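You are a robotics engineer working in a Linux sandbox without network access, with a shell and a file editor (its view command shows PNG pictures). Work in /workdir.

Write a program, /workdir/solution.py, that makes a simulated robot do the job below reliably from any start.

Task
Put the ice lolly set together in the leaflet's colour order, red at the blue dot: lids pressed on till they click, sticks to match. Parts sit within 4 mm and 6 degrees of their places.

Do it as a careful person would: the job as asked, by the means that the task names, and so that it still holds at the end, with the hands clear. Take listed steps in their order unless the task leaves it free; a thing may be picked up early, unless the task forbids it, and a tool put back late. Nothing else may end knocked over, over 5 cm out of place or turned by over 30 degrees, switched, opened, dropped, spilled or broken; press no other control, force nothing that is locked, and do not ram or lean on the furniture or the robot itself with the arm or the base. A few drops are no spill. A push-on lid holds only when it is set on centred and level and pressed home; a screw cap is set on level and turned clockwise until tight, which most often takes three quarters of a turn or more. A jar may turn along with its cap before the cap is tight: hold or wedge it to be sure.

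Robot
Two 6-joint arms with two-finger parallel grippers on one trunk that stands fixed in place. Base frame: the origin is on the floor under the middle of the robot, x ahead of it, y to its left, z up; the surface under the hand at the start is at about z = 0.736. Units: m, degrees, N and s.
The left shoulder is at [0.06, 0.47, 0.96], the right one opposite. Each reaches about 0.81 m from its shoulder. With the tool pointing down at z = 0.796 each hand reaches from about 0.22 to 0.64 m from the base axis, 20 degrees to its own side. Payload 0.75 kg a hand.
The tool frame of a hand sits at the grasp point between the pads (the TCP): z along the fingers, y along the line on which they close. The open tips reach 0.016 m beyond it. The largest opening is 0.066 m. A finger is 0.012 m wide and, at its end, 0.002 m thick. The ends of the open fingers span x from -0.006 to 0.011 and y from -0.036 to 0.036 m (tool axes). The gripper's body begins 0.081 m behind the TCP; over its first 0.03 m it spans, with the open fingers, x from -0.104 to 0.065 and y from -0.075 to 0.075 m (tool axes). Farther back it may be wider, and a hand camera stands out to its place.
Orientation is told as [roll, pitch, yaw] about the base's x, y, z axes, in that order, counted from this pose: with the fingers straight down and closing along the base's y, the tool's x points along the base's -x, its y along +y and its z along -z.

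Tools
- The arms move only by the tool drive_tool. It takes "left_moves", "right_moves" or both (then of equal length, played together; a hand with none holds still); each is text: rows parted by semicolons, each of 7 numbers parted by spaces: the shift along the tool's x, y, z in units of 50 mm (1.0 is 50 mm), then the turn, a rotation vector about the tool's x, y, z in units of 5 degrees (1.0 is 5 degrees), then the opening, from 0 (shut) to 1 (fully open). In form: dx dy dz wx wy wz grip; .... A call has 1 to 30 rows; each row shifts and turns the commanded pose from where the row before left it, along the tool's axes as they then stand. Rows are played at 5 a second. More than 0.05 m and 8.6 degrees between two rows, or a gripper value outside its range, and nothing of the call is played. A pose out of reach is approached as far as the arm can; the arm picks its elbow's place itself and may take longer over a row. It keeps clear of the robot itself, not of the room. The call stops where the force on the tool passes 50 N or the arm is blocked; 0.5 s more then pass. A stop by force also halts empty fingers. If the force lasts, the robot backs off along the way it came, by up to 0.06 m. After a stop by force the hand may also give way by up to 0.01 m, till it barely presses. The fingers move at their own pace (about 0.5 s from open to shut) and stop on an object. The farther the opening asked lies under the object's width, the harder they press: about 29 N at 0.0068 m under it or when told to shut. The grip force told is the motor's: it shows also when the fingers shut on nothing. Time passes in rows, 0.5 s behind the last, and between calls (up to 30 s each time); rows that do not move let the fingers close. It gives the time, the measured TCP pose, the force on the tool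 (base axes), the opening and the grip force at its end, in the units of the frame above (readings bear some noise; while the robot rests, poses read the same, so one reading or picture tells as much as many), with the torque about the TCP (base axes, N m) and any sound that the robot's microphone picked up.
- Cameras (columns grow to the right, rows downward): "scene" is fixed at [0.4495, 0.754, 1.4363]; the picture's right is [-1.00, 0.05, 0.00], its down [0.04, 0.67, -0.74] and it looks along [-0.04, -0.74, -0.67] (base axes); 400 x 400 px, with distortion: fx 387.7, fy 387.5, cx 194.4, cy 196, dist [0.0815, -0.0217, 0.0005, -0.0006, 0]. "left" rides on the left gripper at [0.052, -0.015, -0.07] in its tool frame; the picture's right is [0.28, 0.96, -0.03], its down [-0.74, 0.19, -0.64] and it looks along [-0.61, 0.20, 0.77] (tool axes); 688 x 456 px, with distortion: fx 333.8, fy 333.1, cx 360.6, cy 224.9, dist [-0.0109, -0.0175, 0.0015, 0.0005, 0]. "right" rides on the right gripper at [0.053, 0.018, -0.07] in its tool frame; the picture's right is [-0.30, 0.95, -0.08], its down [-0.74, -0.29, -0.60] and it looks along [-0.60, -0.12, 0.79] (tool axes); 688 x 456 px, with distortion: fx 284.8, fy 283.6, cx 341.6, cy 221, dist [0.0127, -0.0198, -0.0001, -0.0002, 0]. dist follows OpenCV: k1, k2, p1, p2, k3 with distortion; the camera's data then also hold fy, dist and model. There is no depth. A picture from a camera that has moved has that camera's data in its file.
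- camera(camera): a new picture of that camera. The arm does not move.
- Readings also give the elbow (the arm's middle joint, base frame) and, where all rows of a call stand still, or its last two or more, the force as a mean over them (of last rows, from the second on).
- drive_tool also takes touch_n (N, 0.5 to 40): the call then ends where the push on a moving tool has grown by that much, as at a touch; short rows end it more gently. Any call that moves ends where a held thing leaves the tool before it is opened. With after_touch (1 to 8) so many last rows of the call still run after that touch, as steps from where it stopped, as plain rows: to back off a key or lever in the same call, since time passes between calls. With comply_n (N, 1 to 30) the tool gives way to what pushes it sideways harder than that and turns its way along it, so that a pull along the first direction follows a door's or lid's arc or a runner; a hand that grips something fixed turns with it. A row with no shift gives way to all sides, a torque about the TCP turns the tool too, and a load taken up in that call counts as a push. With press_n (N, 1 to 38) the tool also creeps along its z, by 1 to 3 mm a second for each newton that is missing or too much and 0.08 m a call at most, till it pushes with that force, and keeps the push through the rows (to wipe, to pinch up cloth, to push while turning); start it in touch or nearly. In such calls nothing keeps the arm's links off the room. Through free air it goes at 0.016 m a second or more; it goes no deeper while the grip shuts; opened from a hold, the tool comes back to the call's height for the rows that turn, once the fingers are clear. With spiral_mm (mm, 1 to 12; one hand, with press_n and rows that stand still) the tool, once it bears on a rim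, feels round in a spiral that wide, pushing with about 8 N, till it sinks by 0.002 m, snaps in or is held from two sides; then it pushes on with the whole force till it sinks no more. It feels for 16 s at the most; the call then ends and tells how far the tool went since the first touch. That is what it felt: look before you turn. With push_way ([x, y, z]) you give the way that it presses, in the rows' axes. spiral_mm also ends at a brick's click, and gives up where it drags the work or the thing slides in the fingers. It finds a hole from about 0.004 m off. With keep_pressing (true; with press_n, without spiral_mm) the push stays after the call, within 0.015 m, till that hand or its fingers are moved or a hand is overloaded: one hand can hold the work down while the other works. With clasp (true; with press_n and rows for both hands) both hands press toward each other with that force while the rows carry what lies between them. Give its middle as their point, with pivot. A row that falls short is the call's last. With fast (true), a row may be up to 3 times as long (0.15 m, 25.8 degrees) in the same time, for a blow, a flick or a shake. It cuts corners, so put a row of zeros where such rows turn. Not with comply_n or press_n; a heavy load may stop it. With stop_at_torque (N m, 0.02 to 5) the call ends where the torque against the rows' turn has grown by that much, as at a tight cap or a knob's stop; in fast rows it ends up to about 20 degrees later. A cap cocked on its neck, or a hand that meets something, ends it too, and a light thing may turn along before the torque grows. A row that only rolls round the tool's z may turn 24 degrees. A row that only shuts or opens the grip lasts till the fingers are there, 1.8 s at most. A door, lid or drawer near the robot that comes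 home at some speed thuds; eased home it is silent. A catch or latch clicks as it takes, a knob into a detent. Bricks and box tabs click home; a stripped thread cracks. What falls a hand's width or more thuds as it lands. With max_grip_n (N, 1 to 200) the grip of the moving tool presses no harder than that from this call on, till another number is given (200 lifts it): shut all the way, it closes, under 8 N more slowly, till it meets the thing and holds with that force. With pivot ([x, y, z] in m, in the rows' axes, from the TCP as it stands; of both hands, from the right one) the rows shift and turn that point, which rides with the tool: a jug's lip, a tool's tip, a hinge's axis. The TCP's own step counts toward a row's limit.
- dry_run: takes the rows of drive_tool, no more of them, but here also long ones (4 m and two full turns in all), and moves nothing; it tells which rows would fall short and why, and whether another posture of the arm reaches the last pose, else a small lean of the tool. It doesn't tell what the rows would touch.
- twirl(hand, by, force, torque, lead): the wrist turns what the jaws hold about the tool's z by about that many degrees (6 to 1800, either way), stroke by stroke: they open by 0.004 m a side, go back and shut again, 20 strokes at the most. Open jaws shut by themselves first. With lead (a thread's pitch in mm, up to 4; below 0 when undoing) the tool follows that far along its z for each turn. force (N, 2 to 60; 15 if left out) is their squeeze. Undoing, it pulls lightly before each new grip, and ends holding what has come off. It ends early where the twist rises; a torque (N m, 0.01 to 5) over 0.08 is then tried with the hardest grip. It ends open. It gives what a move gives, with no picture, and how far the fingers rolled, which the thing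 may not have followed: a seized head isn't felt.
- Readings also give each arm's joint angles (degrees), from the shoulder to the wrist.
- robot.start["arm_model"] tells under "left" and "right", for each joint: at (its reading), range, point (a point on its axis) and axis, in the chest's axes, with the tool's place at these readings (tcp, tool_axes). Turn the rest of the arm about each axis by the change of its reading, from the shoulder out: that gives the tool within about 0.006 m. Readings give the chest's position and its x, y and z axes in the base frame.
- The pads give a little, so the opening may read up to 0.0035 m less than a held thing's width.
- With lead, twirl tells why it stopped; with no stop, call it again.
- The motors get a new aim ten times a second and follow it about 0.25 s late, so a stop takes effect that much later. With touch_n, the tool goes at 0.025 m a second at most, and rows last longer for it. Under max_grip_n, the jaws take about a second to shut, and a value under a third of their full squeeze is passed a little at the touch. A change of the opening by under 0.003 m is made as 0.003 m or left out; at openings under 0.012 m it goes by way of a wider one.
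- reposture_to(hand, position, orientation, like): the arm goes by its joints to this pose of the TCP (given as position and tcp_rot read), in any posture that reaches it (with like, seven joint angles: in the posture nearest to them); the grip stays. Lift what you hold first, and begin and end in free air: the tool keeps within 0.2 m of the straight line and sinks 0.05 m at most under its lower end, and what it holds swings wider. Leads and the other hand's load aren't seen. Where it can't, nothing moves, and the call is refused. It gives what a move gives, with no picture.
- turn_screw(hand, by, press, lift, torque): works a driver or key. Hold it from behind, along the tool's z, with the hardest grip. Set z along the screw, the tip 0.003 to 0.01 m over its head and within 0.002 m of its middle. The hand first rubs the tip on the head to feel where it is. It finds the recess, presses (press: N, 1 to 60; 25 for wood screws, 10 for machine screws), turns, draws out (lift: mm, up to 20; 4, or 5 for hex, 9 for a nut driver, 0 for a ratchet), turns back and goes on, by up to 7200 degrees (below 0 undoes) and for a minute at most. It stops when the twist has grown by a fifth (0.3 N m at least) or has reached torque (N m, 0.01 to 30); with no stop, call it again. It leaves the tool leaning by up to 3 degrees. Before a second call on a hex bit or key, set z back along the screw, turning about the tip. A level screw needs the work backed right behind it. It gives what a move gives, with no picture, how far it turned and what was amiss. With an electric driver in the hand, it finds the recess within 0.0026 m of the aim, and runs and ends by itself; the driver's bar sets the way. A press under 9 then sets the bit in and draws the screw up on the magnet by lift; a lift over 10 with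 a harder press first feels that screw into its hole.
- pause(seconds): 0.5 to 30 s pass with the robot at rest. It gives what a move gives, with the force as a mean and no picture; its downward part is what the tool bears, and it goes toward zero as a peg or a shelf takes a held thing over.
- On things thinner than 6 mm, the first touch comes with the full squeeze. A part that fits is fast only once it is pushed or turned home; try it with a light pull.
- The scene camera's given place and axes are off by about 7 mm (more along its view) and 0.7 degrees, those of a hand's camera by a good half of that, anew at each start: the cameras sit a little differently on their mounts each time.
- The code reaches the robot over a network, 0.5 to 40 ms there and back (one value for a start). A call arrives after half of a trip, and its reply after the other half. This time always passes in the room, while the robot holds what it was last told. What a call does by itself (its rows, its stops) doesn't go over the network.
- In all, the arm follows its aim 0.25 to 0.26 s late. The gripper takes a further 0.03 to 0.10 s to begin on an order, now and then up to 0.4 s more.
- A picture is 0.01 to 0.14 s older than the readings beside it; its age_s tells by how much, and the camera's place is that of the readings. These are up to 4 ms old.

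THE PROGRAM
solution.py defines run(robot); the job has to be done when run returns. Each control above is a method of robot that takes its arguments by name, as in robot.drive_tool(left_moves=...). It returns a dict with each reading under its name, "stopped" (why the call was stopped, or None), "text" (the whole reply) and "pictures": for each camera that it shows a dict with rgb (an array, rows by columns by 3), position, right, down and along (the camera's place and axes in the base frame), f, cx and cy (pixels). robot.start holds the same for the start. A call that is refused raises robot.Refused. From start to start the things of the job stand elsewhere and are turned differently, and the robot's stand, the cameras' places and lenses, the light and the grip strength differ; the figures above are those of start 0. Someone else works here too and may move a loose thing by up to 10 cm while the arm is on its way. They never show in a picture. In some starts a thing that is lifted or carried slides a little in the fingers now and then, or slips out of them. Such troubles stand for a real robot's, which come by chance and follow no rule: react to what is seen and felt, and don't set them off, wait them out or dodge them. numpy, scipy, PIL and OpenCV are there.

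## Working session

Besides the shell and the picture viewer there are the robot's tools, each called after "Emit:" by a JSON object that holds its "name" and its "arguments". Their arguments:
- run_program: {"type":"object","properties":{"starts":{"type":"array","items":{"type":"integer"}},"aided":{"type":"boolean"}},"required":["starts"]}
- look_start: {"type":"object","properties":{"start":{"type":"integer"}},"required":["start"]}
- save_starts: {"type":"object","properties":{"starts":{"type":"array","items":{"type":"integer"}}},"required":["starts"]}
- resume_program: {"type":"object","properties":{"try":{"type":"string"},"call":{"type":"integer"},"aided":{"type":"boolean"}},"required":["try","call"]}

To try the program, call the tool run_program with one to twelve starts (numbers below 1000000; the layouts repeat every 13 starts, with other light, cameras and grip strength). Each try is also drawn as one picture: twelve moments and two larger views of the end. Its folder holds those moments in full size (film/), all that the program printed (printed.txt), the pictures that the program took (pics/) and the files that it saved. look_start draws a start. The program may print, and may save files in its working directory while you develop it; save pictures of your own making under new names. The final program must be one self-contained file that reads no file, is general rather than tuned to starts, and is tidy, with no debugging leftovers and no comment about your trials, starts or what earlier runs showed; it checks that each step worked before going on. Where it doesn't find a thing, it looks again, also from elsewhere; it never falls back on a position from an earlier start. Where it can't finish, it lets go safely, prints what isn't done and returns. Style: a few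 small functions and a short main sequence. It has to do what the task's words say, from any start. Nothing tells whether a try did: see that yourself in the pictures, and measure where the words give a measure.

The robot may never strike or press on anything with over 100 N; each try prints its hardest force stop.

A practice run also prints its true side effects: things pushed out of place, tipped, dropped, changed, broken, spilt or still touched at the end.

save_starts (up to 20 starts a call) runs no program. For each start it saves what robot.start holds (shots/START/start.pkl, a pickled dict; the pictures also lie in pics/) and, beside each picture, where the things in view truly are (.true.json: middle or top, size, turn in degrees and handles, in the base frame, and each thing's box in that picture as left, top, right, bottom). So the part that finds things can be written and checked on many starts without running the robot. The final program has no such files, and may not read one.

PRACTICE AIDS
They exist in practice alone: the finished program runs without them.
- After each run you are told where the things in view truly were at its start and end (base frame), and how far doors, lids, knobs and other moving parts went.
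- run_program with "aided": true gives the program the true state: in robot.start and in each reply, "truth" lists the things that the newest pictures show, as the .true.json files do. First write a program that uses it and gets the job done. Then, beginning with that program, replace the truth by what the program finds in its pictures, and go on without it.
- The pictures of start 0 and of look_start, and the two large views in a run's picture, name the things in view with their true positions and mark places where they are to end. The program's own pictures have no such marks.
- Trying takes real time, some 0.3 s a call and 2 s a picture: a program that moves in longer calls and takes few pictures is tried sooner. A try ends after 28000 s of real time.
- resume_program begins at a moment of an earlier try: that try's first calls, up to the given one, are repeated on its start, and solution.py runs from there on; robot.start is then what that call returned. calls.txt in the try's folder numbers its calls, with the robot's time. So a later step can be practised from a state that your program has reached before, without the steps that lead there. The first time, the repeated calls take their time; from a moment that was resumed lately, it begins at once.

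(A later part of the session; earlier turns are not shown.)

Emit:
{"name": "run_program", "arguments": {"starts": [166,167,169,170,171,173,174,177]}}

```text
start 166: the program ran to its end; ended at 982 s after 773 calls; force stops 0; side effects: none; picture: runs/021_start166/film.png
truly, at the start (base frame, m): lolly stand middle [0.393, -0.071, 0.768], turned -82.0 degrees; lolly mould middle [0.377, 0.194, 0.785], turned -65.0 degrees; red lolly stick middle [0.596, 0.039, 0.805], turned -93.0 degrees; lolly mould middle [0.42, 0.403, 0.785], turned 101.0 degrees; yellow lolly stick middle [0.59, -0.062, 0.805], turned -93.0 degrees; lolly mould middle [0.498, 0.167, 0.785], turned 27.0 degrees; green lolly stick middle [0.596, -0.012, 0.805], turned -93.0 degrees; lolly mould middle [0.502, 0.278, 0.785], turned 127.0 degrees; blue lolly stick middle [0.586, 0.087, 0.805], turned -91.0 degrees; red drip lid middle [0.352, -0.345, 0.751], turned -13.0 degrees; yellow drip lid middle [0.593, -0.157, 0.751], turned -30.0 degrees; green drip lid middle [0.674, -0.287, 0.751], turned 53.0 degrees; blue drip lid middle [0.542, -0.297, 0.751], turned -163.0 degrees; stick holder middle [0.596, 0.014, 0.762], turned -93.0 degrees
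truly, at the end (base frame, m): lolly stand middle [0.387, -0.074, 0.768], turned -82.0 degrees; lolly mould middle [0.382, -0.04, 0.79], turned -83.0 degrees; red lolly stick middle [0.373, 0.03, 0.825], turned -83.0 degrees; yellow lolly stick middle [0.382, -0.04, 0.825], turned -83.0 degrees; lolly mould middle [0.392, -0.11, 0.79], turned -82.0 degrees; green lolly stick middle [0.392, -0.11, 0.825], turned -82.0 degrees; lolly mould middle [0.373, 0.03, 0.79], turned 97.0 degrees; blue lolly stick middle [0.402, -0.179, 0.825], turned -82.0 degrees; red drip lid middle [0.373, 0.03, 0.836], turned 97.0 degrees; yellow drip lid middle [0.382, -0.04, 0.836], turned -83.0 degrees; green drip lid middle [0.392, -0.11, 0.836], turned 99.0 degrees; blue drip lid middle [0.402, -0.179, 0.836], turned -83.0 degrees
The lolly set is put together.

start 167: the program ran to its end; ended at 1010 s after 809 calls; force stops 0; side effects: none; picture: runs/021_start167/film.png
truly, at the start (base frame, m): lolly stand middle [0.345, 0.155, 0.776], turned -30.0 degrees; lolly mould middle [0.362, 0.354, 0.795], turned 22.0 degrees; red lolly stick middle [0.575, 0.133, 0.816], turned -85.0 degrees; lolly mould middle [0.575, 0.265, 0.795], turned 86.0 degrees; yellow lolly stick middle [0.585, 0.026, 0.816], turned -85.0 degrees; lolly mould middle [0.66, 0.167, 0.795], turned -180.0 degrees; green lolly stick middle [0.574, 0.187, 0.816], turned -85.0 degrees; lolly mould middle [0.643, 0.23, 0.795], turned -75.0 degrees; blue lolly stick middle [0.583, 0.08, 0.816], turned -85.0 degrees; red drip lid middle [0.358, -0.04, 0.758], turned 159.0 degrees; yellow drip lid middle [0.561, -0.052, 0.758], turned -20.0 degrees; green drip lid middle [0.587, -0.183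, 0.758], turned 25.0 degrees; blue drip lid middle [0.49, -0.247, 0.758], turned 90.0 degrees; stick holder middle [0.579, 0.106, 0.769], turned -85.0 degrees
truly, at the end (base frame, m): lolly stand middle [0.34, 0.162, 0.776], turned -32.0 degrees; lolly mould middle [0.307, 0.182, 0.8], turned -32.0 degrees; red lolly stick middle [0.244, 0.221, 0.837], turned -35.0 degrees; lolly mould middle [0.244, 0.221, 0.8], turned 147.0 degrees; yellow lolly stick middle [0.307, 0.182, 0.837], turned -32.0 degrees; lolly mould middle [0.437, 0.101, 0.8], turned 148.0 degrees; green lolly stick middle [0.372, 0.143, 0.837], turned -29.0 degrees; lolly mould middle [0.372, 0.143, 0.8], turned -32.0 degrees; blue lolly stick middle [0.437, 0.101, 0.837], turned 149.0 degrees; red drip lid middle [0.244, 0.221, 0.849], turned 148.0 degrees; yellow drip lid middle [0.307, 0.182, 0.849], turned -32.0 degrees; green drip lid middle [0.372, 0.143, 0.849], turned 149.0 degrees; blue drip lid middle [0.437, 0.101, 0.849], turned 149.0 degrees
blue lid: the blue lid is not where it was
The lolly set is put together.

start 169: the program ran to its end; ended at 852 s after 644 calls; force stops 0; side effects: none; picture: runs/021_start169/film.png
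truly, at the start (base frame, m): lolly stand middle [0.361, 0.069, 0.763], turned -76.0 degrees; lolly mould middle [0.496, 0.402, 0.782], turned -5.0 degrees; red lolly stick middle [0.548, 0.163, 0.802], turned -91.0 degrees; lolly mould middle [0.576, 0.262, 0.782], turned 148.0 degrees; yellow lolly stick middle [0.546, 0.057, 0.802], turned -91.0 degrees; lolly mould middle [0.395, 0.359, 0.782], turned -9.0 degrees; green lolly stick middle [0.545, 0.004, 0.802], turned -91.0 degrees; lolly mould middle [0.481, 0.313, 0.782], turned 172.0 degrees; blue lolly stick middle [0.547, 0.11, 0.802], turned -91.0 degrees; red drip lid middle [0.505, -0.21, 0.745], turned 46.0 degrees; yellow drip lid middle [0.301, -0.084, 0.745], turned -168.0 degrees; green drip lid middle [0.376, -0.219, 0.745], turned -9.0 degrees; blue drip lid middle [0.556, -0.083, 0.745], turned 3.0 degrees; stick holder middle [0.545, 0.083, 0.757], turned -91.0 degrees
truly, at the end (base frame, m): lolly stand middle [0.353, 0.067, 0.763], turned -77.0 degrees; lolly mould middle [0.378, -0.041, 0.787], turned -77.0 degrees; red lolly stick middle [0.328, 0.177, 0.824], turned -76.0 degrees; lolly mould middle [0.361, 0.031, 0.787], turned 103.0 degrees; yellow lolly stick middle [0.345, 0.104, 0.824], turned -77.0 degrees; lolly mould middle [0.345, 0.104, 0.787], turned -77.0 degrees; green lolly stick middle [0.362, 0.03, 0.824], turned -78.0 degrees; lolly mould middle [0.328, 0.177, 0.787], turned 103.0 degrees; blue lolly stick middle [0.378, -0.04, 0.824], turned -76.0 degrees; red drip lid middle [0.328, 0.177, 0.835], turned 104.0 degrees; yellow drip lid middle [0.345, 0.104, 0.835], turned 103.0 degrees; green drip lid middle [0.361, 0.031, 0.835], turned 102.0 degrees; blue drip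 lid middle [0.378, -0.041, 0.835], turned 104.0 degrees
The lolly set is put together.

start 170: the program ran to its end; ended at 1227 s after 1021 calls; force stops 0; side effects: none; picture: runs/021_start170/film.png
truly, at the start (base frame, m): lolly stand middle [0.393, -0.069, 0.758], turned -38.0 degrees; lolly mould middle [0.477, 0.062, 0.775], turned 50.0 degrees; red lolly stick middle [0.579, -0.124, 0.794], turned -79.0 degrees; lolly mould middle [0.414, 0.159, 0.775], turned 104.0 degrees; yellow lolly stick middle [0.602, -0.22, 0.794], turned -79.0 degrees; lolly mould middle [0.584, 0.28, 0.775], turned 173.0 degrees; green lolly stick middle [0.575, -0.174, 0.794], turned -69.0 degrees; lolly mould middle [0.464, 0.301, 0.775], turned -9.0 degrees; blue lolly stick middle [0.573, -0.076, 0.794], turned -79.0 degrees; red drip lid middle [0.504, -0.349, 0.742], turned -2.0 degrees; yellow drip lid middle [0.401, -0.292, 0.742], turned -161.0 degrees; green drip lid middle [0.38, -0.39, 0.742], turned -43.0 degrees; blue drip lid middle [0.594, -0.303, 0.742], turned -177.0 degrees; stick holder middle [0.586, -0.148, 0.752], turned -79.0 degrees
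truly, at the end (base frame, m): lolly stand middle [0.389, -0.064, 0.758], turned -37.0 degrees; lolly mould middle [0.471, -0.126, 0.78], turned -37.0 degrees; red lolly stick middle [0.308, -0.002, 0.814], turned -38.0 degrees; lolly mould middle [0.308, -0.002, 0.78], turned 143.0 degrees; yellow lolly stick middle [0.363, -0.044, 0.814], turned -38.0 degrees; lolly mould middle [0.416, -0.085, 0.78], turned 143.0 degrees; green lolly stick middle [0.416, -0.085, 0.814], turned -35.0 degrees; lolly mould middle [0.363, -0.044, 0.78], turned -37.0 degrees; blue lolly stick middle [0.471, -0.126, 0.814], turned -38.0 degrees; red drip lid middle [0.308, -0.002, 0.824], turned 142.0 degrees; yellow drip lid middle [0.363, -0.044, 0.824], turned -36.0 degrees; green drip lid middle [0.416, -0.085, 0.824], turned 145.0 degrees; blue drip lid middle [0.471, -0.126, 0.824], turned 142.0 degrees
green lid: the green lid is not where it was
The lolly set is put together.

start 171: the program ran to its end; ended at 994 s after 849 calls; force stops 0; side effects: none; picture: runs/021_start171/film.png
truly, at the start (base frame, m): lolly stand middle [0.398, 0.048, 0.766], turned -154.0 degrees; lolly mould middle [0.489, 0.434, 0.785], turned -65.0 degrees; red lolly stick middle [0.627, 0.098, 0.805], turned -97.0 degrees; lolly mould middle [0.341, 0.274, 0.785], turned 66.0 degrees; yellow lolly stick middle [0.624, 0.045, 0.805], turned 83.0 degrees; lolly mould middle [0.411, 0.382, 0.785], turned 94.0 degrees; green lolly stick middle [0.637, 0.151, 0.805], turned -97.0 degrees; lolly mould middle [0.477, 0.335, 0.785], turned 93.0 degrees; blue lolly stick middle [0.615, -0.008, 0.805], turned 83.0 degrees; red drip lid middle [0.667, -0.314, 0.748],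 turned -26.0 degrees; yellow drip lid middle [0.584, -0.173, 0.748], turned 113.0 degrees; green drip lid middle [0.374, -0.233, 0.748], turned -152.0 degrees; blue drip lid middle [0.476, -0.276, 0.748], turned -100.0 degrees; stick holder middle [0.626, 0.072, 0.759], turned -97.0 degrees
truly, at the end (base frame, m): lolly stand middle [0.392, 0.05, 0.766], turned -153.0 degrees; lolly mould middle [0.36, 0.033, 0.79], turned -153.0 degrees; red lolly stick middle [0.492, 0.102, 0.827], turned -152.0 degrees; lolly mould middle [0.425, 0.067, 0.79], turned 28.0 degrees; yellow lolly stick middle [0.425, 0.067, 0.827], turned 26.0 degrees; lolly mould middle [0.491, 0.102, 0.79], turned 27.0 degrees; green lolly stick middle [0.359, 0.033, 0.827], turned -153.0 degrees; lolly mould middle [0.292, -0.002, 0.79], turned 27.0 degrees; blue lolly stick middle [0.292, -0.003, 0.827], turned 29.0 degrees; red drip lid middle [0.491, 0.102, 0.838], turned 28.0 degrees; yellow drip lid middle [0.425, 0.067, 0.838], turned -152.0 degrees; green drip lid middle [0.36, 0.033, 0.838], turned -154.0 degrees; blue drip lid middle [0.292, -0.002, 0.838], turned -152.0 degrees
The lolly set is put together.

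start 173: the program ran to its end; ended at 899 s after 677 calls; force stops 0; side effects: none; picture: runs/021_start173/film.png
truly, at the start (base frame, m): lolly stand middle [0.377, 0.064, 0.756], turned -89.0 degrees; lolly mould middle [0.662, 0.074, 0.773], turned -87.0 degrees; red lolly stick middle [0.542, 0.073, 0.793], turned 77.0 degrees; lolly mould middle [0.492, 0.346, 0.773], turned 164.0 degrees; yellow lolly stick middle [0.55, 0.019, 0.793], turned -99.0 degrees; lolly mould middle [0.628, 0.296, 0.773], turned -168.0 degrees; green lolly stick middle [0.575, 0.166, 0.793], turned -99.0 degrees; lolly mould middle [0.538, 0.26, 0.773], turned -157.0 degrees; blue lolly stick middle [0.564, 0.117, 0.793], turned 81.0 degrees; red drip lid middle [0.451, -0.197, 0.739], turned -111.0 degrees; yellow drip lid middle [0.568, -0.176, 0.739], turned 98.0 degrees; green drip lid middle [0.581, -0.296, 0.739], turned 41.0 degrees; blue drip lid middle [0.51, -0.092, 0.739], turned 111.0 degrees; stick holder middle [0.561, 0.093, 0.75], turned -99.0 degrees
truly, at the end (base frame, m): lolly stand middle [0.384, 0.067, 0.756], turned -91.0 degrees; lolly mould middle [0.386, 0.172, 0.778], turned -91.0 degrees; red lolly stick middle [0.386, 0.172, 0.813], turned 90.0 degrees; lolly mould middle [0.382, 0.032, 0.778], turned 89.0 degrees; yellow lolly stick middle [0.384, 0.101, 0.813], turned -91.0 degrees; lolly mould middle [0.381, -0.038, 0.778], turned 89.0 degrees; green lolly stick middle [0.382, 0.032, 0.813], turned -92.0 degrees; lolly mould middle [0.384, 0.101, 0.778], turned 89.0 degrees; blue lolly stick middle [0.381, -0.038, 0.813], turned 89.0 degrees; red drip lid middle [0.386, 0.172, 0.823], turned -91.0 degrees;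 yellow drip lid middle [0.384, 0.101, 0.823], turned 89.0 degrees; green drip lid middle [0.382, 0.032, 0.823], turned 89.0 degrees; blue drip lid middle [0.381, -0.038, 0.823], turned 89.0 degrees
The lolly set is put together.

start 174: the program ran to its end; ended at 876 s after 668 calls; force stops 0; side effects: none; picture: runs/021_start174/film.png
truly, at the start (base frame, m): lolly stand middle [0.408, -0.062, 0.771], turned 97.0 degrees; lolly mould middle [0.38, 0.119, 0.788], turned -153.0 degrees; red lolly stick middle [0.597, -0.03, 0.807], turned 86.0 degrees; lolly mould middle [0.423, 0.259, 0.788], turned -15.0 degrees; yellow lolly stick middle [0.594, -0.08, 0.807], turned -94.0 degrees; lolly mould middle [0.526, 0.059, 0.788], turned -107.0 degrees; green lolly stick middle [0.603, 0.068, 0.807], turned -94.0 degrees; lolly mould middle [0.529, 0.186, 0.788], turned -25.0 degrees; blue lolly stick middle [0.597, 0.019, 0.807], turned 86.0 degrees; red drip lid middle [0.55, -0.143, 0.754], turned 11.0 degrees; yellow drip lid middle [0.712, -0.251, 0.754], turned 134.0 degrees; green drip lid middle [0.298, -0.212, 0.754], turned 138.0 degrees; blue drip lid middle [0.423, -0.308, 0.754], turned 49.0 degrees; stick holder middle [0.597, -0.006, 0.765], turned -94.0 degrees
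truly, at the end (base frame, m): lolly stand middle [0.398, -0.062, 0.771], turned 96.0 degrees; lolly mould middle [0.41, -0.166, 0.793], turned -84.0 degrees; red lolly stick middle [0.41, -0.166, 0.827], turned 98.0 degrees; lolly mould middle [0.395, -0.027, 0.793], turned -84.0 degrees; yellow lolly stick middle [0.402, -0.098, 0.827], turned -83.0 degrees; lolly mould middle [0.387, 0.04, 0.793], turned -84.0 degrees; green lolly stick middle [0.394, -0.028, 0.827], turned -85.0 degrees; lolly mould middle [0.402, -0.097, 0.793], turned -84.0 degrees; blue lolly stick middle [0.387, 0.04, 0.827], turned 95.0 degrees; red drip lid middle [0.41, -0.166, 0.838], turned 98.0 degrees; yellow drip lid middle [0.402, -0.097, 0.838], turned 97.0 degrees; green drip lid middle [0.395, -0.027, 0.838], turned 95.0 degrees; blue drip lid middle [0.387, 0.04, 0.838], turned 96.0 degrees
The lolly set is put together.

start 177: the program ran to its end; ended at 962 s after 802 calls; force stops 0; side effects: none; picture: runs/021_start177/film.png
truly, at the start (base frame, m): lolly stand middle [0.36, 0.057, 0.769], turned -47.0 degrees; lolly mould middle [0.557, 0.271, 0.787], turned 53.0 degrees; red lolly stick middle [0.596, 0.062, 0.807], turned -94.0 degrees; lolly mould middle [0.348, 0.337, 0.787], turned -33.0 degrees; yellow lolly stick middle [0.589, -0.041, 0.807], turned -94.0 degrees; lolly mould middle [0.504, 0.349, 0.787], turned -12.0 degrees; green lolly stick middle [0.6, 0.113, 0.807], turned -94.0 degrees; lolly mould middle [0.528, 0.201, 0.787], turned -133.0 degrees; blue lolly stick middle [0.593, 0.01, 0.807], turned -94.0 degrees; red drip lid middle [0.436, -0.223, 0.753], turned 149.0 degrees; yellow drip lid middle [0.653, -0.128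, 0.753], turned -75.0 degrees; green drip lid middle [0.567, -0.194, 0.753], turned 35.0 degrees; blue drip lid middle [0.361, -0.276, 0.753], turned -26.0 degrees; stick holder middle [0.596, 0.036, 0.763], turned -94.0 degrees
truly, at the end (base frame, m): lolly stand middle [0.357, 0.056, 0.769], turned -47.0 degrees; lolly mould middle [0.382, 0.029, 0.793], turned -47.0 degrees; red lolly stick middle [0.283, 0.135, 0.828], turned 132.0 degrees; lolly mould middle [0.332, 0.082, 0.793], turned -47.0 degrees; yellow lolly stick middle [0.332, 0.082, 0.828], turned -47.0 degrees; lolly mould middle [0.43, -0.022, 0.793], turned -47.0 degrees; green lolly stick middle [0.382, 0.029, 0.828], turned 135.0 degrees; lolly mould middle [0.283, 0.135, 0.793], turned 133.0 degrees; blue lolly stick middle [0.431, -0.022, 0.828], turned -47.0 degrees; red drip lid middle [0.283, 0.135, 0.839], turned 132.0 degrees; yellow drip lid middle [0.332, 0.082, 0.839], turned -47.0 degrees; green drip lid middle [0.382, 0.029, 0.839], turned 134.0 degrees; blue drip lid middle [0.43, -0.022, 0.839], turned 134.0 degrees
The lolly set is put together.
```

View /workdir/runs/021_start174/film.png

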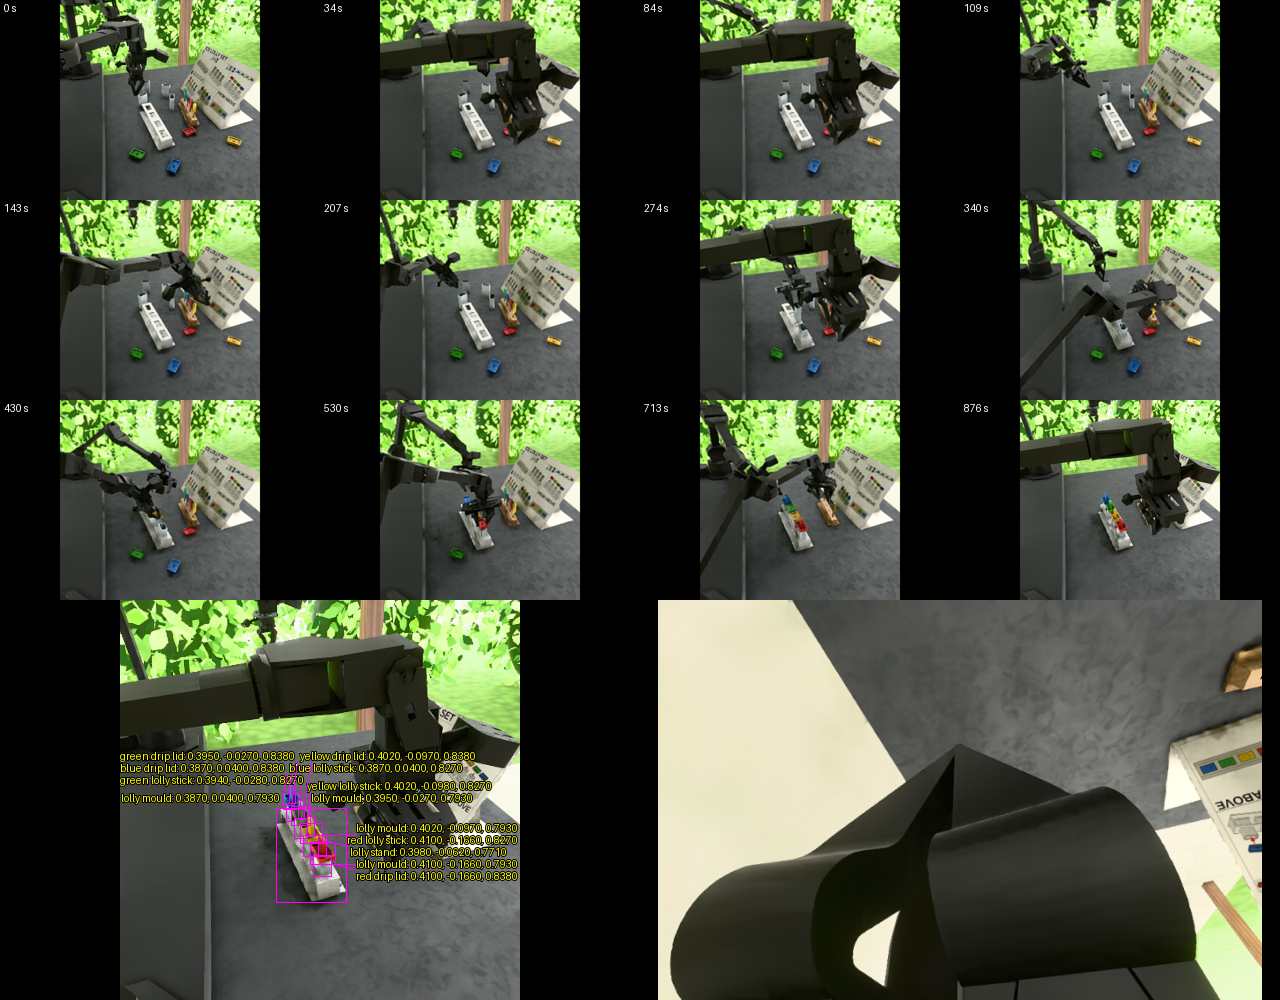

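```bash
cd /workdir; for r in runs/021_*; do echo "== $r snaps $(grep -c 'snap' $r/log.txt) pecks $(grep -c 'PECK' $r/log.txt) maxpeck $(grep PECK $r/log.txt | awk '{print $3}' | sort -n | tail -1) tamp $(grep -c TAMP $r/log.txt) nudged $(grep -c nudged $r/log.txt) $(grep CHECKPOINT $r/log.txt | tail -1)"; grep -E "MOVE|SEARCH|TROUBLE|gone|explore" $r/log.txt | sed 's/MOVE //; s/white //; s/^#[0-9]* //' | tr '\n' ';' | sed 's/ 0;/;/g'; echo; grep TEXT $r/log.txt | grep -v snap | cut -c1-200; done
```

```text
== runs/021_start166 snaps 4 pecks 22 maxpeck 1 tamp 0 nudged 6 #757 CHECKPOINT cpu 97 [193.61 255.00] [976.70 502.00]
explore True 22 1.0143690093174496;mould ls+52;mould ls+28;mould ls+12;mould rs-4;mould ls+4;yellow lid re+20;green lid rs+28;red lid rs+4;blue lid rs+4;red stick le+44;blue stick ls+52;yellow stick re+36;green stick re+65 0.55;
== runs/021_start167 snaps 4 pecks 18 maxpeck 4 tamp 0 nudged 6 #794 CHECKPOINT cpu 102 [185.45 246.00] [1028.37  548.00]
explore True 22 1.076988626655901;mould ls+28;mould le+20;mould ls-4;mould ls-4;blue lid re+36;TROUBLE the blue lid is not where it was;SEARCH blue lid 0.12;blue lid re+36;yellow lid re+36;red lid ls+4;green lid rs+12;green lid ls-4;yellow stick le+52;blue stick le+36;red stick ls+20;green stick ls+12;
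== runs/021_start169 snaps 4 pecks 19 maxpeck 2 tamp 0 nudged 7 #627 CHECKPOINT cpu 85 [172.27 224.00] [860.43 403.00]
explore True 22 1.0560931578304746;mould ls+12;mould ls+4;mould ls+4;mould ls+4;red lid rs+52;yellow lid rs+28;blue lid rs+28;green lid rs+4;green stick le+44;yellow stick le+28;blue stick ls+20;red stick le+4;
== runs/021_start170 snaps 4 pecks 32 maxpeck 7 tamp 0 nudged 9 #1004 CHECKPOINT cpu 119 [240.69 332.00] [1263.05  672.00]
explore True 22 0.9797681444637829;explore True 44 0.9797681444637829;mould rs+28;mould ls+28;mould ls+12;mould ls-4;blue lid rs+20;green lid rs+4;TROUBLE the green lid is not where it was;SEARCH green lid 0.12;green lid rs+12;red lid rs+4;yellow lid rs+4;blue stick re+28;green stick re+20;red stick re+12;yellow stick re+12;
== runs/021_start171 snaps 4 pecks 26 maxpeck 3 tamp 0 nudged 2 #832 CHECKPOINT cpu 111 [208.40 267.00] [1038.53  565.00]
explore True 22 1.0705770647027295;mould le+4;mould le+4;mould le+4;mould le+4;red lid rs+52;green lid rs+4;blue lid rs+4;yellow lid re+12;yellow lid rs+28;yellow stick le+52;red stick le+36;green stick le+28;blue stick le+60;blue stick le+28;
== runs/021_start173 snaps 4 pecks 16 maxpeck 1 tamp 0 nudged 2 #661 CHECKPOINT cpu 98 [159.94 214.00] [889.53 447.00]
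explore True 22 0.9981334124726484;mould ls+12;mould ls+4;mould ls+4;mould ls+41k 0.3;red lid rs+52;yellow lid rs+28;blue lid rs+4;green lid rs+12;yellow stick le+36;blue stick ls+20;red stick le+20;green stick le+12;
== runs/021_start174 snaps 4 pecks 15 maxpeck 2 tamp 0 nudged 6 #654 CHECKPOINT cpu 88 [147.60 205.00] [871.86 449.00]
explore True 22 0.9852198857239425;SEARCH yellow stick 0.12;mould rs+36;mould ls+28;mould le+12;mould ls+12;yellow lid re+36;blue lid rs+12;red lid rs+4;green lid rs+4;red stick re+52;blue stick le+44;yellow stick re+36;green stick le+36;
== runs/021_start177 snaps 4 pecks 28 maxpeck 2 tamp 0 nudged 13 #788 CHECKPOINT cpu 96 [191.17 261.00] [947.16 527.00]
explore True 22 1.033886896808346;mould ls+12;mould ls-4;mould ls-4;mould ls-4;yellow lid re+36;red lid re+20;green lid rs+20;blue lid rs+12;yellow stick re+44;red stick le+36;green stick le+28;blue stick le+44;blue stick ls+36;
```

```bash
cd /workdir; grep -E "dot|explore" runs/021_start170/log.txt; n=$(grep "PECK 7" runs/021_start170/log.txt | head -1 | sed 's/^#\([0-9]*\).*/\1/'); echo $n; cat lg.sh; sh lg.sh 021_start170 $((n-190)) $((n+15)) 'trim|settle|pic' | cut -c1-140
```

```text
#59 explore True 22 0.9797681444637829
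#59  dot [0.00 0.40]
#118 explore True 44 0.9797681444637829
#118  dot [4.51 0.00]
494
# lg.sh RUN [from [to [pattern to hide]]]
awk -v a=${2:-0} -v b=${3:-999999} '{if(substr($1,1,1)=="#")n=substr($1,2)+0} n>=a && n<=b' runs/$1/log.txt | grep -v "${4:-^ \|trim\|settle\|pic \|misfit\|pred\|press\|at grasp\|width}" | cut -c1-200
#305   pic 305 r lid:0.98/1/281 lid:0.98/0/281
#305    settle [ 3.16 -1.36  1.12] [-0.18  0.08 -0.28 -0.00 -0.00  0.00]
#306    settle [-0.70  0.84  0.88] [ 0.15 -0.21  0.26 -0.00 -0.00  0.00]
#307    settle [1.75 0.28 0.81] [ 0.01  0.00 -0.06 -0.00 -0.00  0.00]
#308    settle [-0.52  0.88  0.21] [ 0.17 -0.07  0.13 -0.00 -0.00  0.00]
#308  at grasp [-0.37 -0.91  0.36 -0.10  0.10  0.07]
#309  width 0.0328 0.033287039965402096
#311   pic 311 r lid:0.93/0/257 lid:0.93/0/257
#311  in hand [-1.08  0.01 -0.17 -0.28 -0.05 -0.20]
#315  observer at 0.27, cos 0.88
#317   nudged blue lid
#317   pic 316 r stand:0.90/2/56 stand:0.92/0/55 mould:- mould:- lid:0.34/4/254 lid:0.93/0/259
#317   pic 317 l stand:0.69/5/95 stand:0.74/5/86 mould:0.84/1/136 mould:0.84/1/136 lid:0.73/29/200 lid:0.84/0/205
#317  misfit [ 1.73  0.85 12.59 -0.32 -2.83  0.95] True
#317    settle [-1.89  0.38 -5.58] [-0.96  0.17  0.15  2.98 -0.00 -0.87]
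#318    settle [-3.68  0.04 -1.36] [ 0.23 -0.58  1.34  0.00 -0.00  0.00]
#319    settle [-2.25  1.12  1.06] [ 0.22 -0.60  0.91  0.00 -0.00  0.00]
#320    settle [-0.24  0.83  1.51] [ 0.03 -0.57  0.75  0.00 -0.00  0.00]
#323   pic 322 r stand:0.95/3/65 stand:0.94/1/65 mould:- mould:- lid:0.95/0/259 lid:0.95/0/258
#323   pic 323 l stand:0.68/0/76 stand:0.67/0/75 mould:0.87/1/72 mould:0.87/3/92 lid:0.84/5/202 lid:0.83/4/203
#323  misfit [ 1.43 -1.14  4.27 -1.11  0.22  0.16] True
#323    trim [-0.42  1.80 -4.26] 2.64
#324    trim [-0.16  1.37 -3.24] 2.04
#325    trim [-0.87  0.27 -0.54] 0.85
#326    trim [0.67 0.94 0.36] 1.06
#326  pre [ 0.04 -1.16 -0.36 -1.29  0.32  0.32]
#329   pic 328 r stand:0.99/1/61 stand:0.99/0/60 mould:- mould:- lid:0.94/0/259 lid:0.94/0/259
#329   pic 329 l stand:0.77/0/74 stand:0.77/1/75 mould:- mould:- lid:0.90/1/188 lid:0.90/1/188
#329  misfit [ 0.03 -1.34 -0.42 -1.48  0.03  0.48] True
#329  PECK 0 -0.4
#332   pic 331 r stand:0.94/3/67 stand:0.95/3/68 mould:- mould:- lid:0.94/0/259 lid:0.94/0/259
#332   pic 332 l stand:0.72/0/75 stand:0.74/4/85 mould:0.72/0/102 mould:0.74/1/101 lid:0.81/1/205 lid:0.81/2/204
#332  misfit [-0.41  0.43  7.43 -1.07  0.22  0.59] True
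#332    settle [ 0.06 -0.59 -0.43] [ 0.00 -0.76  1.57 -0.00 -1.60  1.26]
#333    settle [ 0.30 -0.76  0.66] [ 0.01 -0.25  0.38 -0.00 -0.00 -0.00]
#336   pic 335 r stand:0.95/2/68 stand:0.96/0/68 mould:- mould:- lid:0.93/0/259 lid:0.93/0/259
#336   pic 336 l stand:0.71/0/76 stand:0.68/1/75 mould:0.82/0/107 mould:0.81/1/110 lid:0.80/1/200 lid:0.80/1/200
#336  misfit [-0.08  0.70  5.77  0.03  0.06 -0.07] True
#336    trim [-0.22 -0.49 -5.77] 1.01
#337    trim [-0.63 -1.83 -4.99] 0.92
#338    trim [-0.10 -0.35 -3.77] 0.69
#339    trim [-0.84 -2.02 -3.17] 1.43
#340    trim [-1.51 -2.22 -3.34] 1.82
#341    trim [ 0.35 -0.08 -2.03] 0.79
#342    trim [ 0.83 -0.25 -1.70] 1.15
#343    trim [-1.06 -1.51 -1.69] 1.40
#344    trim [-0.71  0.79 -0.45] 1.08
#345    trim [-0.69  2.08 -0.69] 2.28
#346    trim [-0.92  0.34 -0.74] 0.92
#347    trim [ 0.14  0.56 -0.88] 0.79
#348    trim [-0.61 -1.22 -0.75] 1.17
#349    trim [-0.59 -0.33 -0.58] 0.53
#351   pic 350 r stand:1.00/1/63 stand:0.99/1/61 mould:- mould:- lid:0.93/0/258 lid:0.93/0/258
#351   pic 351 l stand:0.74/0/77 stand:0.73/1/76 mould:0.80/2/72 mould:- lid:0.90/0/190 lid:0.91/0/190
#351  misfit [ 0.64  1.02 -0.38 -0.35  0.46  0.48] True
#351    trim [-1.04 -0.33  0.36] 1.18
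#351  pre [ 0.64  1.02 -0.38 -0.35  0.46  0.48]
#354   pic 353 r stand:0.98/0/61 stand:0.99/0/61 mould:- mould:- lid:0.93/0/259 lid:0.93/0/259
#354   pic 354 l stand:0.78/1/79 stand:0.79/2/85 mould:- mould:- lid:0.90/1/184 lid:0.89/1/183
#354  misfit [ 0.45 -0.45 -0.67 -0.51  0.46  0.39] True
#354  PECK 1 -0.7
#357   pic 356 r stand:0.97/1/64 stand:0.96/1/67 mould:- mould:- lid:0.93/0/259 lid:0.93/0/259
#357   pic 357 l stand:0.74/0/76 stand:0.73/4/79 mould:0.79/0/122 mould:0.75/1/110 lid:0.74/1/204 lid:0.74/1/204
#357  misfit [0.19 0.78 8.05 0.36 0.15 0.20] True
#357    settle [-0.62 -0.49 -1.06] [ 0.09  0.25 -0.21 -0.00  0.00  0.00]
#360   pic 359 r stand:0.97/1/66 stand:0.97/0/66 mould:- mould:- lid:0.92/0/259 lid:0.93/0/259
#360   pic 360 l stand:0.76/0/76 stand:0.74/1/74 mould:0.85/0/95 mould:0.84/1/92 lid:0.83/0/200 lid:0.83/0/200
#360  misfit [ 0.59 -1.82  5.39  0.02  0.08  0.06] True
#360    trim [ 0.53  1.49 -5.38] 2.93
#361    trim [-0.29 -0.45 -4.77] 0.73
#362    trim [-1.04 -1.77 -4.75] 0.88
#363    trim [-0.90 -0.87 -3.40] 0.36
#364    trim [-0.33 -0.87 -3.35] 0.35
#365    trim [-0.33 -0.87 -3.35] 0.35
#366    trim [-0.33 -0.87 -3.35] 0.35
#367    trim [-0.42 -0.77 -2.79] 0.25
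#369   pic 368 r stand:0.94/1/68 stand:0.94/1/68 mould:- mould:- lid:0.93/0/259 lid:0.93/0/259
#369   pic 369 l stand:0.74/0/75 stand:0.75/0/79 mould:0.85/0/82 mould:0.86/2/80 lid:0.89/4/199 lid:0.89/4/199
#369  misfit [0.12 0.32 2.34 0.31 0.49 0.57] True
#369    trim [-0.44 -0.51 -2.35] 0.05
#369  pre [0.12 0.32 2.34 0.31 0.49 0.57]
#372   pic 371 r stand:0.94/1/71 stand:0.95/1/70 mould:- mould:- lid:0.93/0/259 lid:0.93/0/258
#372   pic 372 l stand:0.78/0/74 stand:0.77/2/74 mould:- mould:- lid:0.85/0/189 lid:0.84/0/188
#372  misfit [-0.22 -0.84 -0.63 -0.12  0.60  0.76] True
#372  PECK 2 -0.6
#375   pic 374 r stand:0.95/0/67 stand:0.94/0/69 mould:- mould:- lid:0.94/0/259 lid:0.94/0/258
#375   pic 375 l stand:0.75/0/76 stand:0.76/3/86 mould:0.76/0/92 mould:0.75/2/96 lid:0.84/0/200 lid:0.84/0/199
#375  misfit [-0.13  0.05  3.89  0.37  0.41  0.95] True
#375    settle [ 0.03 -0.13  3.11] [ 0.17  0.25 -1.02 -0.00  1.44  0.84]
#376    settle [0.86 1.68 2.38] [ 0.18  0.19 -0.77 -0.00  0.00 -0.00]
#377    settle [ 0.47  2.16 -0.22] [ 0.19  0.17 -0.23 -0.00 -0.00 -0.00]
#380   pic 379 r stand:0.94/2/59 stand:0.93/0/61 mould:- mould:- lid:0.92/0/258 lid:0.92/0/258
#380   pic 380 l stand:0.76/0/74 stand:0.72/0/75 mould:0.81/1/108 mould:0.80/1/108 lid:0.80/1/201 lid:0.80/1/200
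#380  misfit [ 1.41 -2.23  7.19 -0.47 -0.34 -0.58] True
#380    trim [ 0.68  1.40 -7.17] 3.38
#381    trim [-0.06  0.15 -3.17] 0.92
#382    trim [-0.31  0.08 -1.55] 0.39
#384   pic 383 r stand:0.98/1/61 stand:0.96/0/66 mould:- mould:- lid:0.94/0/258 lid:0.94/0/259
#384   pic 384 l stand:0.77/0/75 stand:0.79/1/82 mould:0.87/0/78 mould:0.86/2/78 lid:0.79/2/198 lid:0.79/2/198
#384  misfit [ 1.43 -0.92  1.26 -0.39 -0.08 -0.01] True
#384    trim [-0.20  0.33 -1.26] 0.57
#385    trim [-0.29  0.32 -0.70] 0.49
#386    trim [-0.29  0.32 -0.51] 0.46
#387    trim [-0.29  0.32 -0.51] 0.46
#388    trim [-0.29  0.32 -0.51] 0.46
#390   pic 389 r stand:0.99/0/57 stand:1.00/0/57 mould:- mould:- lid:0.92/0/259 lid:0.92/0/258
#390   pic 390 l stand:0.80/0/76 stand:0.79/1/77 mould:0.79/0/75 mould:0.78/3/77 lid:0.87/0/198 lid:0.87/1/198
#390  misfit [ 1.25 -0.83  0.56 -0.49 -0.03  0.26] True
#390    trim [-0.12  0.14 -0.56] 0.25
#390  pre [ 1.25 -0.83  0.56 -0.49 -0.03  0.26]
#393   pic 392 r stand:0.95/0/57 stand:0.96/0/57 mould:- mould:- lid:0.93/0/259 lid:0.93/0/259
#393   pic 393 l stand:0.73/0/75 stand:0.71/1/79 mould:0.74/3/71 mould:0.74/2/70 lid:0.87/0/184 lid:0.87/0/184
#393  misfit [ 1.26 -0.45 -0.64 -0.03  0.05  0.70] True
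#393  PECK 3 -0.6
#396   pic 395 r stand:0.98/0/59 stand:0.99/0/59 mould:- mould:- lid:0.91/0/258 lid:0.92/0/258
#396   pic 396 l stand:0.75/0/76 stand:0.76/0/75 mould:0.78/1/110 mould:0.77/2/110 lid:0.82/0/198 lid:0.82/1/198
#396  misfit [ 1.25  1.03  4.98  0.50 -0.53  0.44] True
#396    settle [-1.62 -0.03  2.02] [-0.07  0.08 -0.69  0.00  1.14 -0.00]
#397    settle [-0.07  1.48 -0.68] [-0.14  0.43 -0.80  0.00  0.00 -0.00]
#400   pic 399 r stand:0.95/0/62 stand:0.96/0/59 mould:- mould:- lid:0.92/0/259 lid:0.92/0/258
#400   pic 400 l stand:0.74/0/76 stand:0.78/2/86 mould:0.81/0/120 mould:0.81/1/120 lid:0.82/2/199 lid:0.81/2/198
#400  misfit [ 1.15 -0.83  8.12 -0.19 -0.83  0.21] True
#400    trim [ 0.02  1.80 -8.10] 3.63
#401    trim [ 0.49  1.49 -2.60] 2.22
#402    trim [-0.18  0.00 -2.30] 0.51
#403    trim [-0.18  0.00 -2.30] 0.51
#404    trim [-0.18  0.00 -2.30] 0.51
#405    trim [ 0.23 -1.01 -1.85] 0.86
#406    trim [ 0.23 -1.04 -1.91] 0.88
#407    trim [ 0.23 -1.04 -1.91] 0.88
#408    trim [ 0.23 -1.04 -1.91] 0.88
#409    trim [ 0.13 -1.26 -2.16] 0.98
#410    trim [-0.28 -0.87 -2.18] 0.45
#412   pic 411 r stand:1.00/1/60 stand:1.00/0/60 mould:- mould:- lid:0.94/0/258 lid:0.93/0/258
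#412   pic 412 l stand:0.77/0/77 stand:0.73/1/75 mould:0.81/0/82 mould:0.79/1/83 lid:0.82/1/198 lid:0.82/1/198
#412  misfit [-0.02  1.50  2.15 -0.04 -0.39  0.82] True
#412    trim [-0.53 -0.79 -2.15] 0.39
#412  pre [-0.02  1.50  2.15 -0.04 -0.39  0.82]
#415   pic 414 r stand:0.99/1/50 stand:0.98/1/50 mould:- mould:- lid:0.93/0/258 lid:0.93/0/258
#415   pic 415 l stand:0.77/1/79 stand:0.78/3/86 mould:- mould:- lid:0.83/1/186 lid:0.83/1/186
#415  misfit [-0.09  2.76 -0.50  0.10 -0.22  0.89] True
#415  PECK 4 -0.5
#418   pic 417 r stand:1.00/1/51 stand:0.98/1/51 mould:- mould:- lid:0.94/0/258 lid:0.94/0/258
#418   pic 418 l stand:0.77/1/76 stand:0.76/2/78 mould:0.80/0/103 mould:0.80/2/103 lid:0.81/1/201 lid:0.81/1/201
#418  misfit [ 0.11  2.64  3.54  0.39 -0.34  0.90] True
#418    settle [-1.77 -2.00  3.44] [-0.12 -0.34 -0.15  0.00  1.05  0.00]
#419    settle [0.53 1.14 2.11] [-0.15 -0.23 -0.10  0.00 -0.00  0.00]
#422   pic 421 r stand:0.96/1/66 stand:1.00/0/63 mould:- mould:- lid:0.93/0/259 lid:0.93/0/258
#422   pic 422 l stand:0.77/0/76 stand:0.76/2/75 mould:0.84/0/98 mould:0.83/1/97 lid:0.87/2/199 lid:0.87/1/199
#422  misfit [ 0.92 -0.69  5.12 -0.62 -0.45  0.52] True
#422    trim [-0.09  0.70 -5.11] 1.87
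#423    trim [-3.03 -2.10 -5.72] 2.26
#424    trim [-1.74 -1.60 -5.38] 0.97
#425    trim [ 0.23  0.25 -3.25] 1.20
#426    trim [ 0.46  0.33 -0.80] 0.78
#427    trim [-0.80 -0.56 -1.37] 0.62
#428    trim [-0.66 -0.69 -1.30] 0.61
#429    trim [ 0.50  0.44 -1.56] 1.08
#430    trim [-0.30  0.02 -1.20] 0.27
#432   pic 431 r stand:1.00/1/59 stand:1.00/0/59 mould:- mould:- lid:0.94/0/259 lid:0.94/0/259
#432   pic 432 l stand:0.79/0/74 stand:0.74/0/75 mould:0.77/0/74 mould:0.80/2/74 lid:0.85/2/198 lid:0.85/2/198
#432  misfit [ 0.95 -0.32  0.59 -0.88 -0.46  0.62] True
#432    trim [-0.38  0.39 -0.59] 0.58
#433    trim [-0.38  0.39 -0.59] 0.58
#434    trim [ 0.03 -0.11 -0.62] 0.14
#436   pic 435 r stand:0.99/0/58 stand:0.99/0/58 mould:- mould:- lid:0.94/0/259 lid:0.94/0/258
#436   pic 436 l stand:0.78/0/75 stand:0.78/0/85 mould:0.76/0/75 mould:0.78/1/75 lid:0.80/0/198 lid:0.80/0/198
#436  misfit [ 0.26 -0.14  0.59 -0.81 -0.48  0.81] True
#436    trim [ 0.04 -0.19 -0.59] 0.17
#436  pre [ 0.26 -0.14  0.59 -0.81 -0.48  0.81]
#439   pic 438 r stand:1.00/1/50 stand:0.99/1/49 mould:- mould:- lid:0.95/0/258 lid:0.94/0/258
#439   pic 439 l stand:0.72/0/75 stand:0.75/1/87 mould:- mould:- lid:0.80/1/193 lid:0.79/1/194
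#439  misfit [-0.44  1.66 -0.53 -0.32 -0.41  1.14] True
#439  PECK 5 -0.5
#442   pic 441 r stand:0.99/0/54 stand:0.99/0/57 mould:- mould:- lid:0.93/0/258 lid:0.93/0/258
#442   pic 442 l stand:0.75/0/75 stand:0.76/1/87 mould:0.80/0/109 mould:0.82/1/107 lid:0.81/2/198 lid:0.80/2/198
#442  misfit [-0.13  2.20  5.34  0.47 -0.51  0.60] True
#442    settle [-1.27 -1.81  1.65] [-0.22 -0.10 -0.27  0.00  0.89 -0.00]
#443    settle [-2.58 -2.49 -2.83] [-0.20  0.04  0.35  0.00  0.00  0.00]
#444    settle [ 0.79 -0.10 -0.54] [-0.24  0.18 -0.33  0.00  0.00  0.00]
#447   pic 446 r stand:0.96/1/68 stand:1.00/0/59 mould:- mould:- lid:0.93/0/259 lid:0.93/0/259
#447   pic 447 l stand:0.83/0/75 stand:0.83/0/75 mould:0.81/1/114 mould:0.81/1/114 lid:0.81/2/200 lid:0.81/2/200
#447  misfit [-0.03  0.44  7.49 -0.02 -0.97  0.44] True
#447    trim [-0.49 -0.80 -7.49] 1.02
#448    trim [-0.72 -1.72 -4.18] 0.92
#449    trim [ 0.16 -0.78 -1.95] 0.65
#450    trim [ 0.16 -0.68 -1.96] 0.59
#451    trim [ 0.16 -0.68 -1.96] 0.59
#452    trim [-0.32 -0.38 -2.23] 0.10
#454   pic 453 r stand:0.99/0/60 stand:0.99/0/59 mould:- mould:- lid:0.94/0/259 lid:0.94/0/259
#454   pic 454 l stand:0.74/0/74 stand:0.77/2/86 mould:0.82/0/81 mould:0.79/1/82 lid:0.88/0/199 lid:0.87/0/199
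#454  misfit [ 0.02  0.09  1.96 -0.34 -0.80  0.71] True
#454    trim [-0.31 -0.51 -1.96] 0.14
#454  pre [ 0.02  0.09  1.96 -0.34 -0.80  0.71]
#457   pic 456 r stand:0.99/1/61 stand:0.99/0/70 mould:- mould:- lid:0.94/0/259 lid:0.94/0/259
#457   pic 457 l stand:0.76/0/77 stand:0.76/0/86 mould:- mould:- lid:0.82/3/195 lid:0.81/3/196
#457  misfit [-0.36 -0.97 -0.22 -0.72 -0.68  0.82] True
#457  PECK 6 -0.2
#460   pic 459 r stand:0.99/1/60 stand:1.00/0/60 mould:- mould:- lid:0.94/0/259 lid:0.94/0/259
#460   pic 460 l stand:0.81/0/74 stand:0.80/2/74 mould:0.69/0/106 mould:0.69/1/107 lid:0.84/0/200 lid:0.83/0/200
#460  misfit [-0.39  0.78  4.70 -0.43 -0.95  0.77] True
#460    settle [-0.19 -0.87  2.29] [-0.44 -0.53  0.32  1.04 -0.00  0.00]
#461    settle [ 0.33 -0.76  0.56] [-0.15 -0.32  0.45  0.00 -0.00  0.00]
#464   pic 463 r stand:0.95/1/68 stand:1.00/1/60 mould:- mould:- lid:0.93/0/258 lid:0.93/0/258
#464   pic 464 l stand:0.79/0/75 stand:0.79/1/74 mould:0.75/0/96 mould:0.76/0/96 lid:0.82/3/199 lid:0.81/3/199
#464  misfit [-0.21 -0.87  5.09 -0.35 -0.20  0.09] True
#464    trim [ 1.67  0.34 -5.09] 2.89
#465    trim [-0.50 -1.13 -4.30] 0.41
#466    trim [-1.51 -0.67 -3.56] 0.87
#467    trim [-0.90  1.01 -3.12] 1.65
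#468    trim [-1.31 -0.92 -1.80] 1.14
#469    trim [-1.54 -0.51 -2.03] 1.17
#470    trim [-1.46 -0.59 -2.08] 1.09
#471    trim [-1.46 -0.59 -2.08] 1.09
#472    trim [ 1.17  1.57 -2.45] 2.61
#473    trim [ 1.04  0.20 -2.20] 1.57
#474    trim [-0.70 -2.08 -1.87] 1.75
#475    trim [ 0.12 -1.52 -1.71] 1.26
#476    trim [ 0.24 -0.43 -2.04] 0.61
#478   pic 477 r stand:1.00/1/60 stand:1.00/0/60 mould:- mould:- lid:0.94/0/259 lid:0.93/0/258
#478   pic 478 l stand:0.79/0/89 stand:0.75/0/90 mould:0.82/0/81 mould:0.85/1/80 lid:0.88/2/198 lid:0.88/2/199
#478  misfit [ 0.71  0.41  1.49 -0.15  0.09  0.23] True
#478    trim [ 0.14 -0.11 -1.49] 0.45
#479    trim [-0.06 -1.03 -1.46] 0.78
#480    trim [ 0.50 -0.04 -1.41] 0.79
#481    trim [ 0.37 -0.99 -1.29] 0.95
#482    trim [-0.30 -0.75 -1.44] 0.47
#484   pic 483 r stand:1.00/0/48 stand:1.00/0/48 mould:- mould:- lid:0.92/0/259 lid:0.92/0/259
#484   pic 484 l stand:0.79/0/74 stand:0.79/0/75 mould:0.77/0/82 mould:0.73/1/84 lid:0.78/1/198 lid:0.78/1/198
#484  misfit [1.04 1.18 1.10 0.01 0.36 0.21] True
#484    trim [-0.60 -0.51 -1.11] 0.49
#485    trim [ 0.30  1.01 -1.38] 1.40
#486    trim [-0.79  0.77 -1.44] 1.17
#487    trim [-0.98 -0.72 -1.51] 0.83
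#488    trim [ 0.04  0.74 -1.26] 1.03
#489    trim [-0.49 -0.32 -1.43] 0.23
#491   nudged blue lid
#491   pic 490 r stand:0.94/1/60 stand:0.94/0/67 mould:- mould:- lid:0.33/2/241 lid:0.95/0/246
#491   pic 491 l stand:0.76/0/75 stand:0.73/1/79 mould:0.42/0/79 mould:0.38/6/74 lid:0.86/63/205 lid:0.88/3/206
#491  misfit [ 1.42  0.86 -3.53  0.12 -0.82  0.44] True
#491    trim [-0.72 -0.04  3.52] 1.57
#491  pre [ 1.42  0.86 -3.53  0.12 -0.82  0.44]
#494   pic 493 r stand:0.97/0/46 stand:0.98/0/64 mould:- mould:- lid:0.95/0/246 lid:0.95/0/246
#494   pic 494 l stand:0.79/0/75 stand:0.81/1/86 mould:- mould:- lid:0.90/0/205 lid:0.90/0/204
#494  misfit [ 1.33  1.39 -3.47  0.17 -0.85  0.43] True
#494  PECK 7 -3.5
#495  press 4 [0.7, 0.3, 0.5] [ 0.07 -0.84  1.39  0.21 -0.90  0.12] [0.4724, -0.123, 0.8475]
#496  press 8 [1.6, 0.6, 1.0] [ 0.12 -0.36  1.51  0.06 -0.81  0.23] [0.4712, -0.1226, 0.8465]
#497  press 12 [3.4, 3.3, 9.1] [ 0.16  0.11  1.58  0.45 -0.67  0.11] [0.4712, -0.1232, 0.8457]
#498   TEXT ['heard: snap']
#498  press 16 [1.9, -1.0, 10.8] [ 0.28  0.57  1.68  0.63 -0.51  0.15] [0.4712, -0.1238, 0.8447]
#503   pic 502 r stand:0.95/0/56 stand:0.95/1/56 mould:- mould:- lid:0.95/0/285 lid:0.96/0/285
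#503   pic 503 l stand:0.81/0/75 stand:0.81/1/75 mould:- mould:- lid:0.94/1/273 lid:0.93/1/273
#503  JUDGE white mould [-0.92  0.22  0.24  0.19  1.14 -1.51] True
#503  JUDGE blue lid [ 0.10 -0.04 -0.43 -0.40 -0.74  0.51] True
#503 CHECKPOINT cpu 71 [141.95 187.00] [688.27 316.00]
#503 MOVE green lid rs+4 0
#506   pic 506 r lid:0.00/0/286 lid:0.00/3/286
#506 TROUBLE the green lid is not where it was
```

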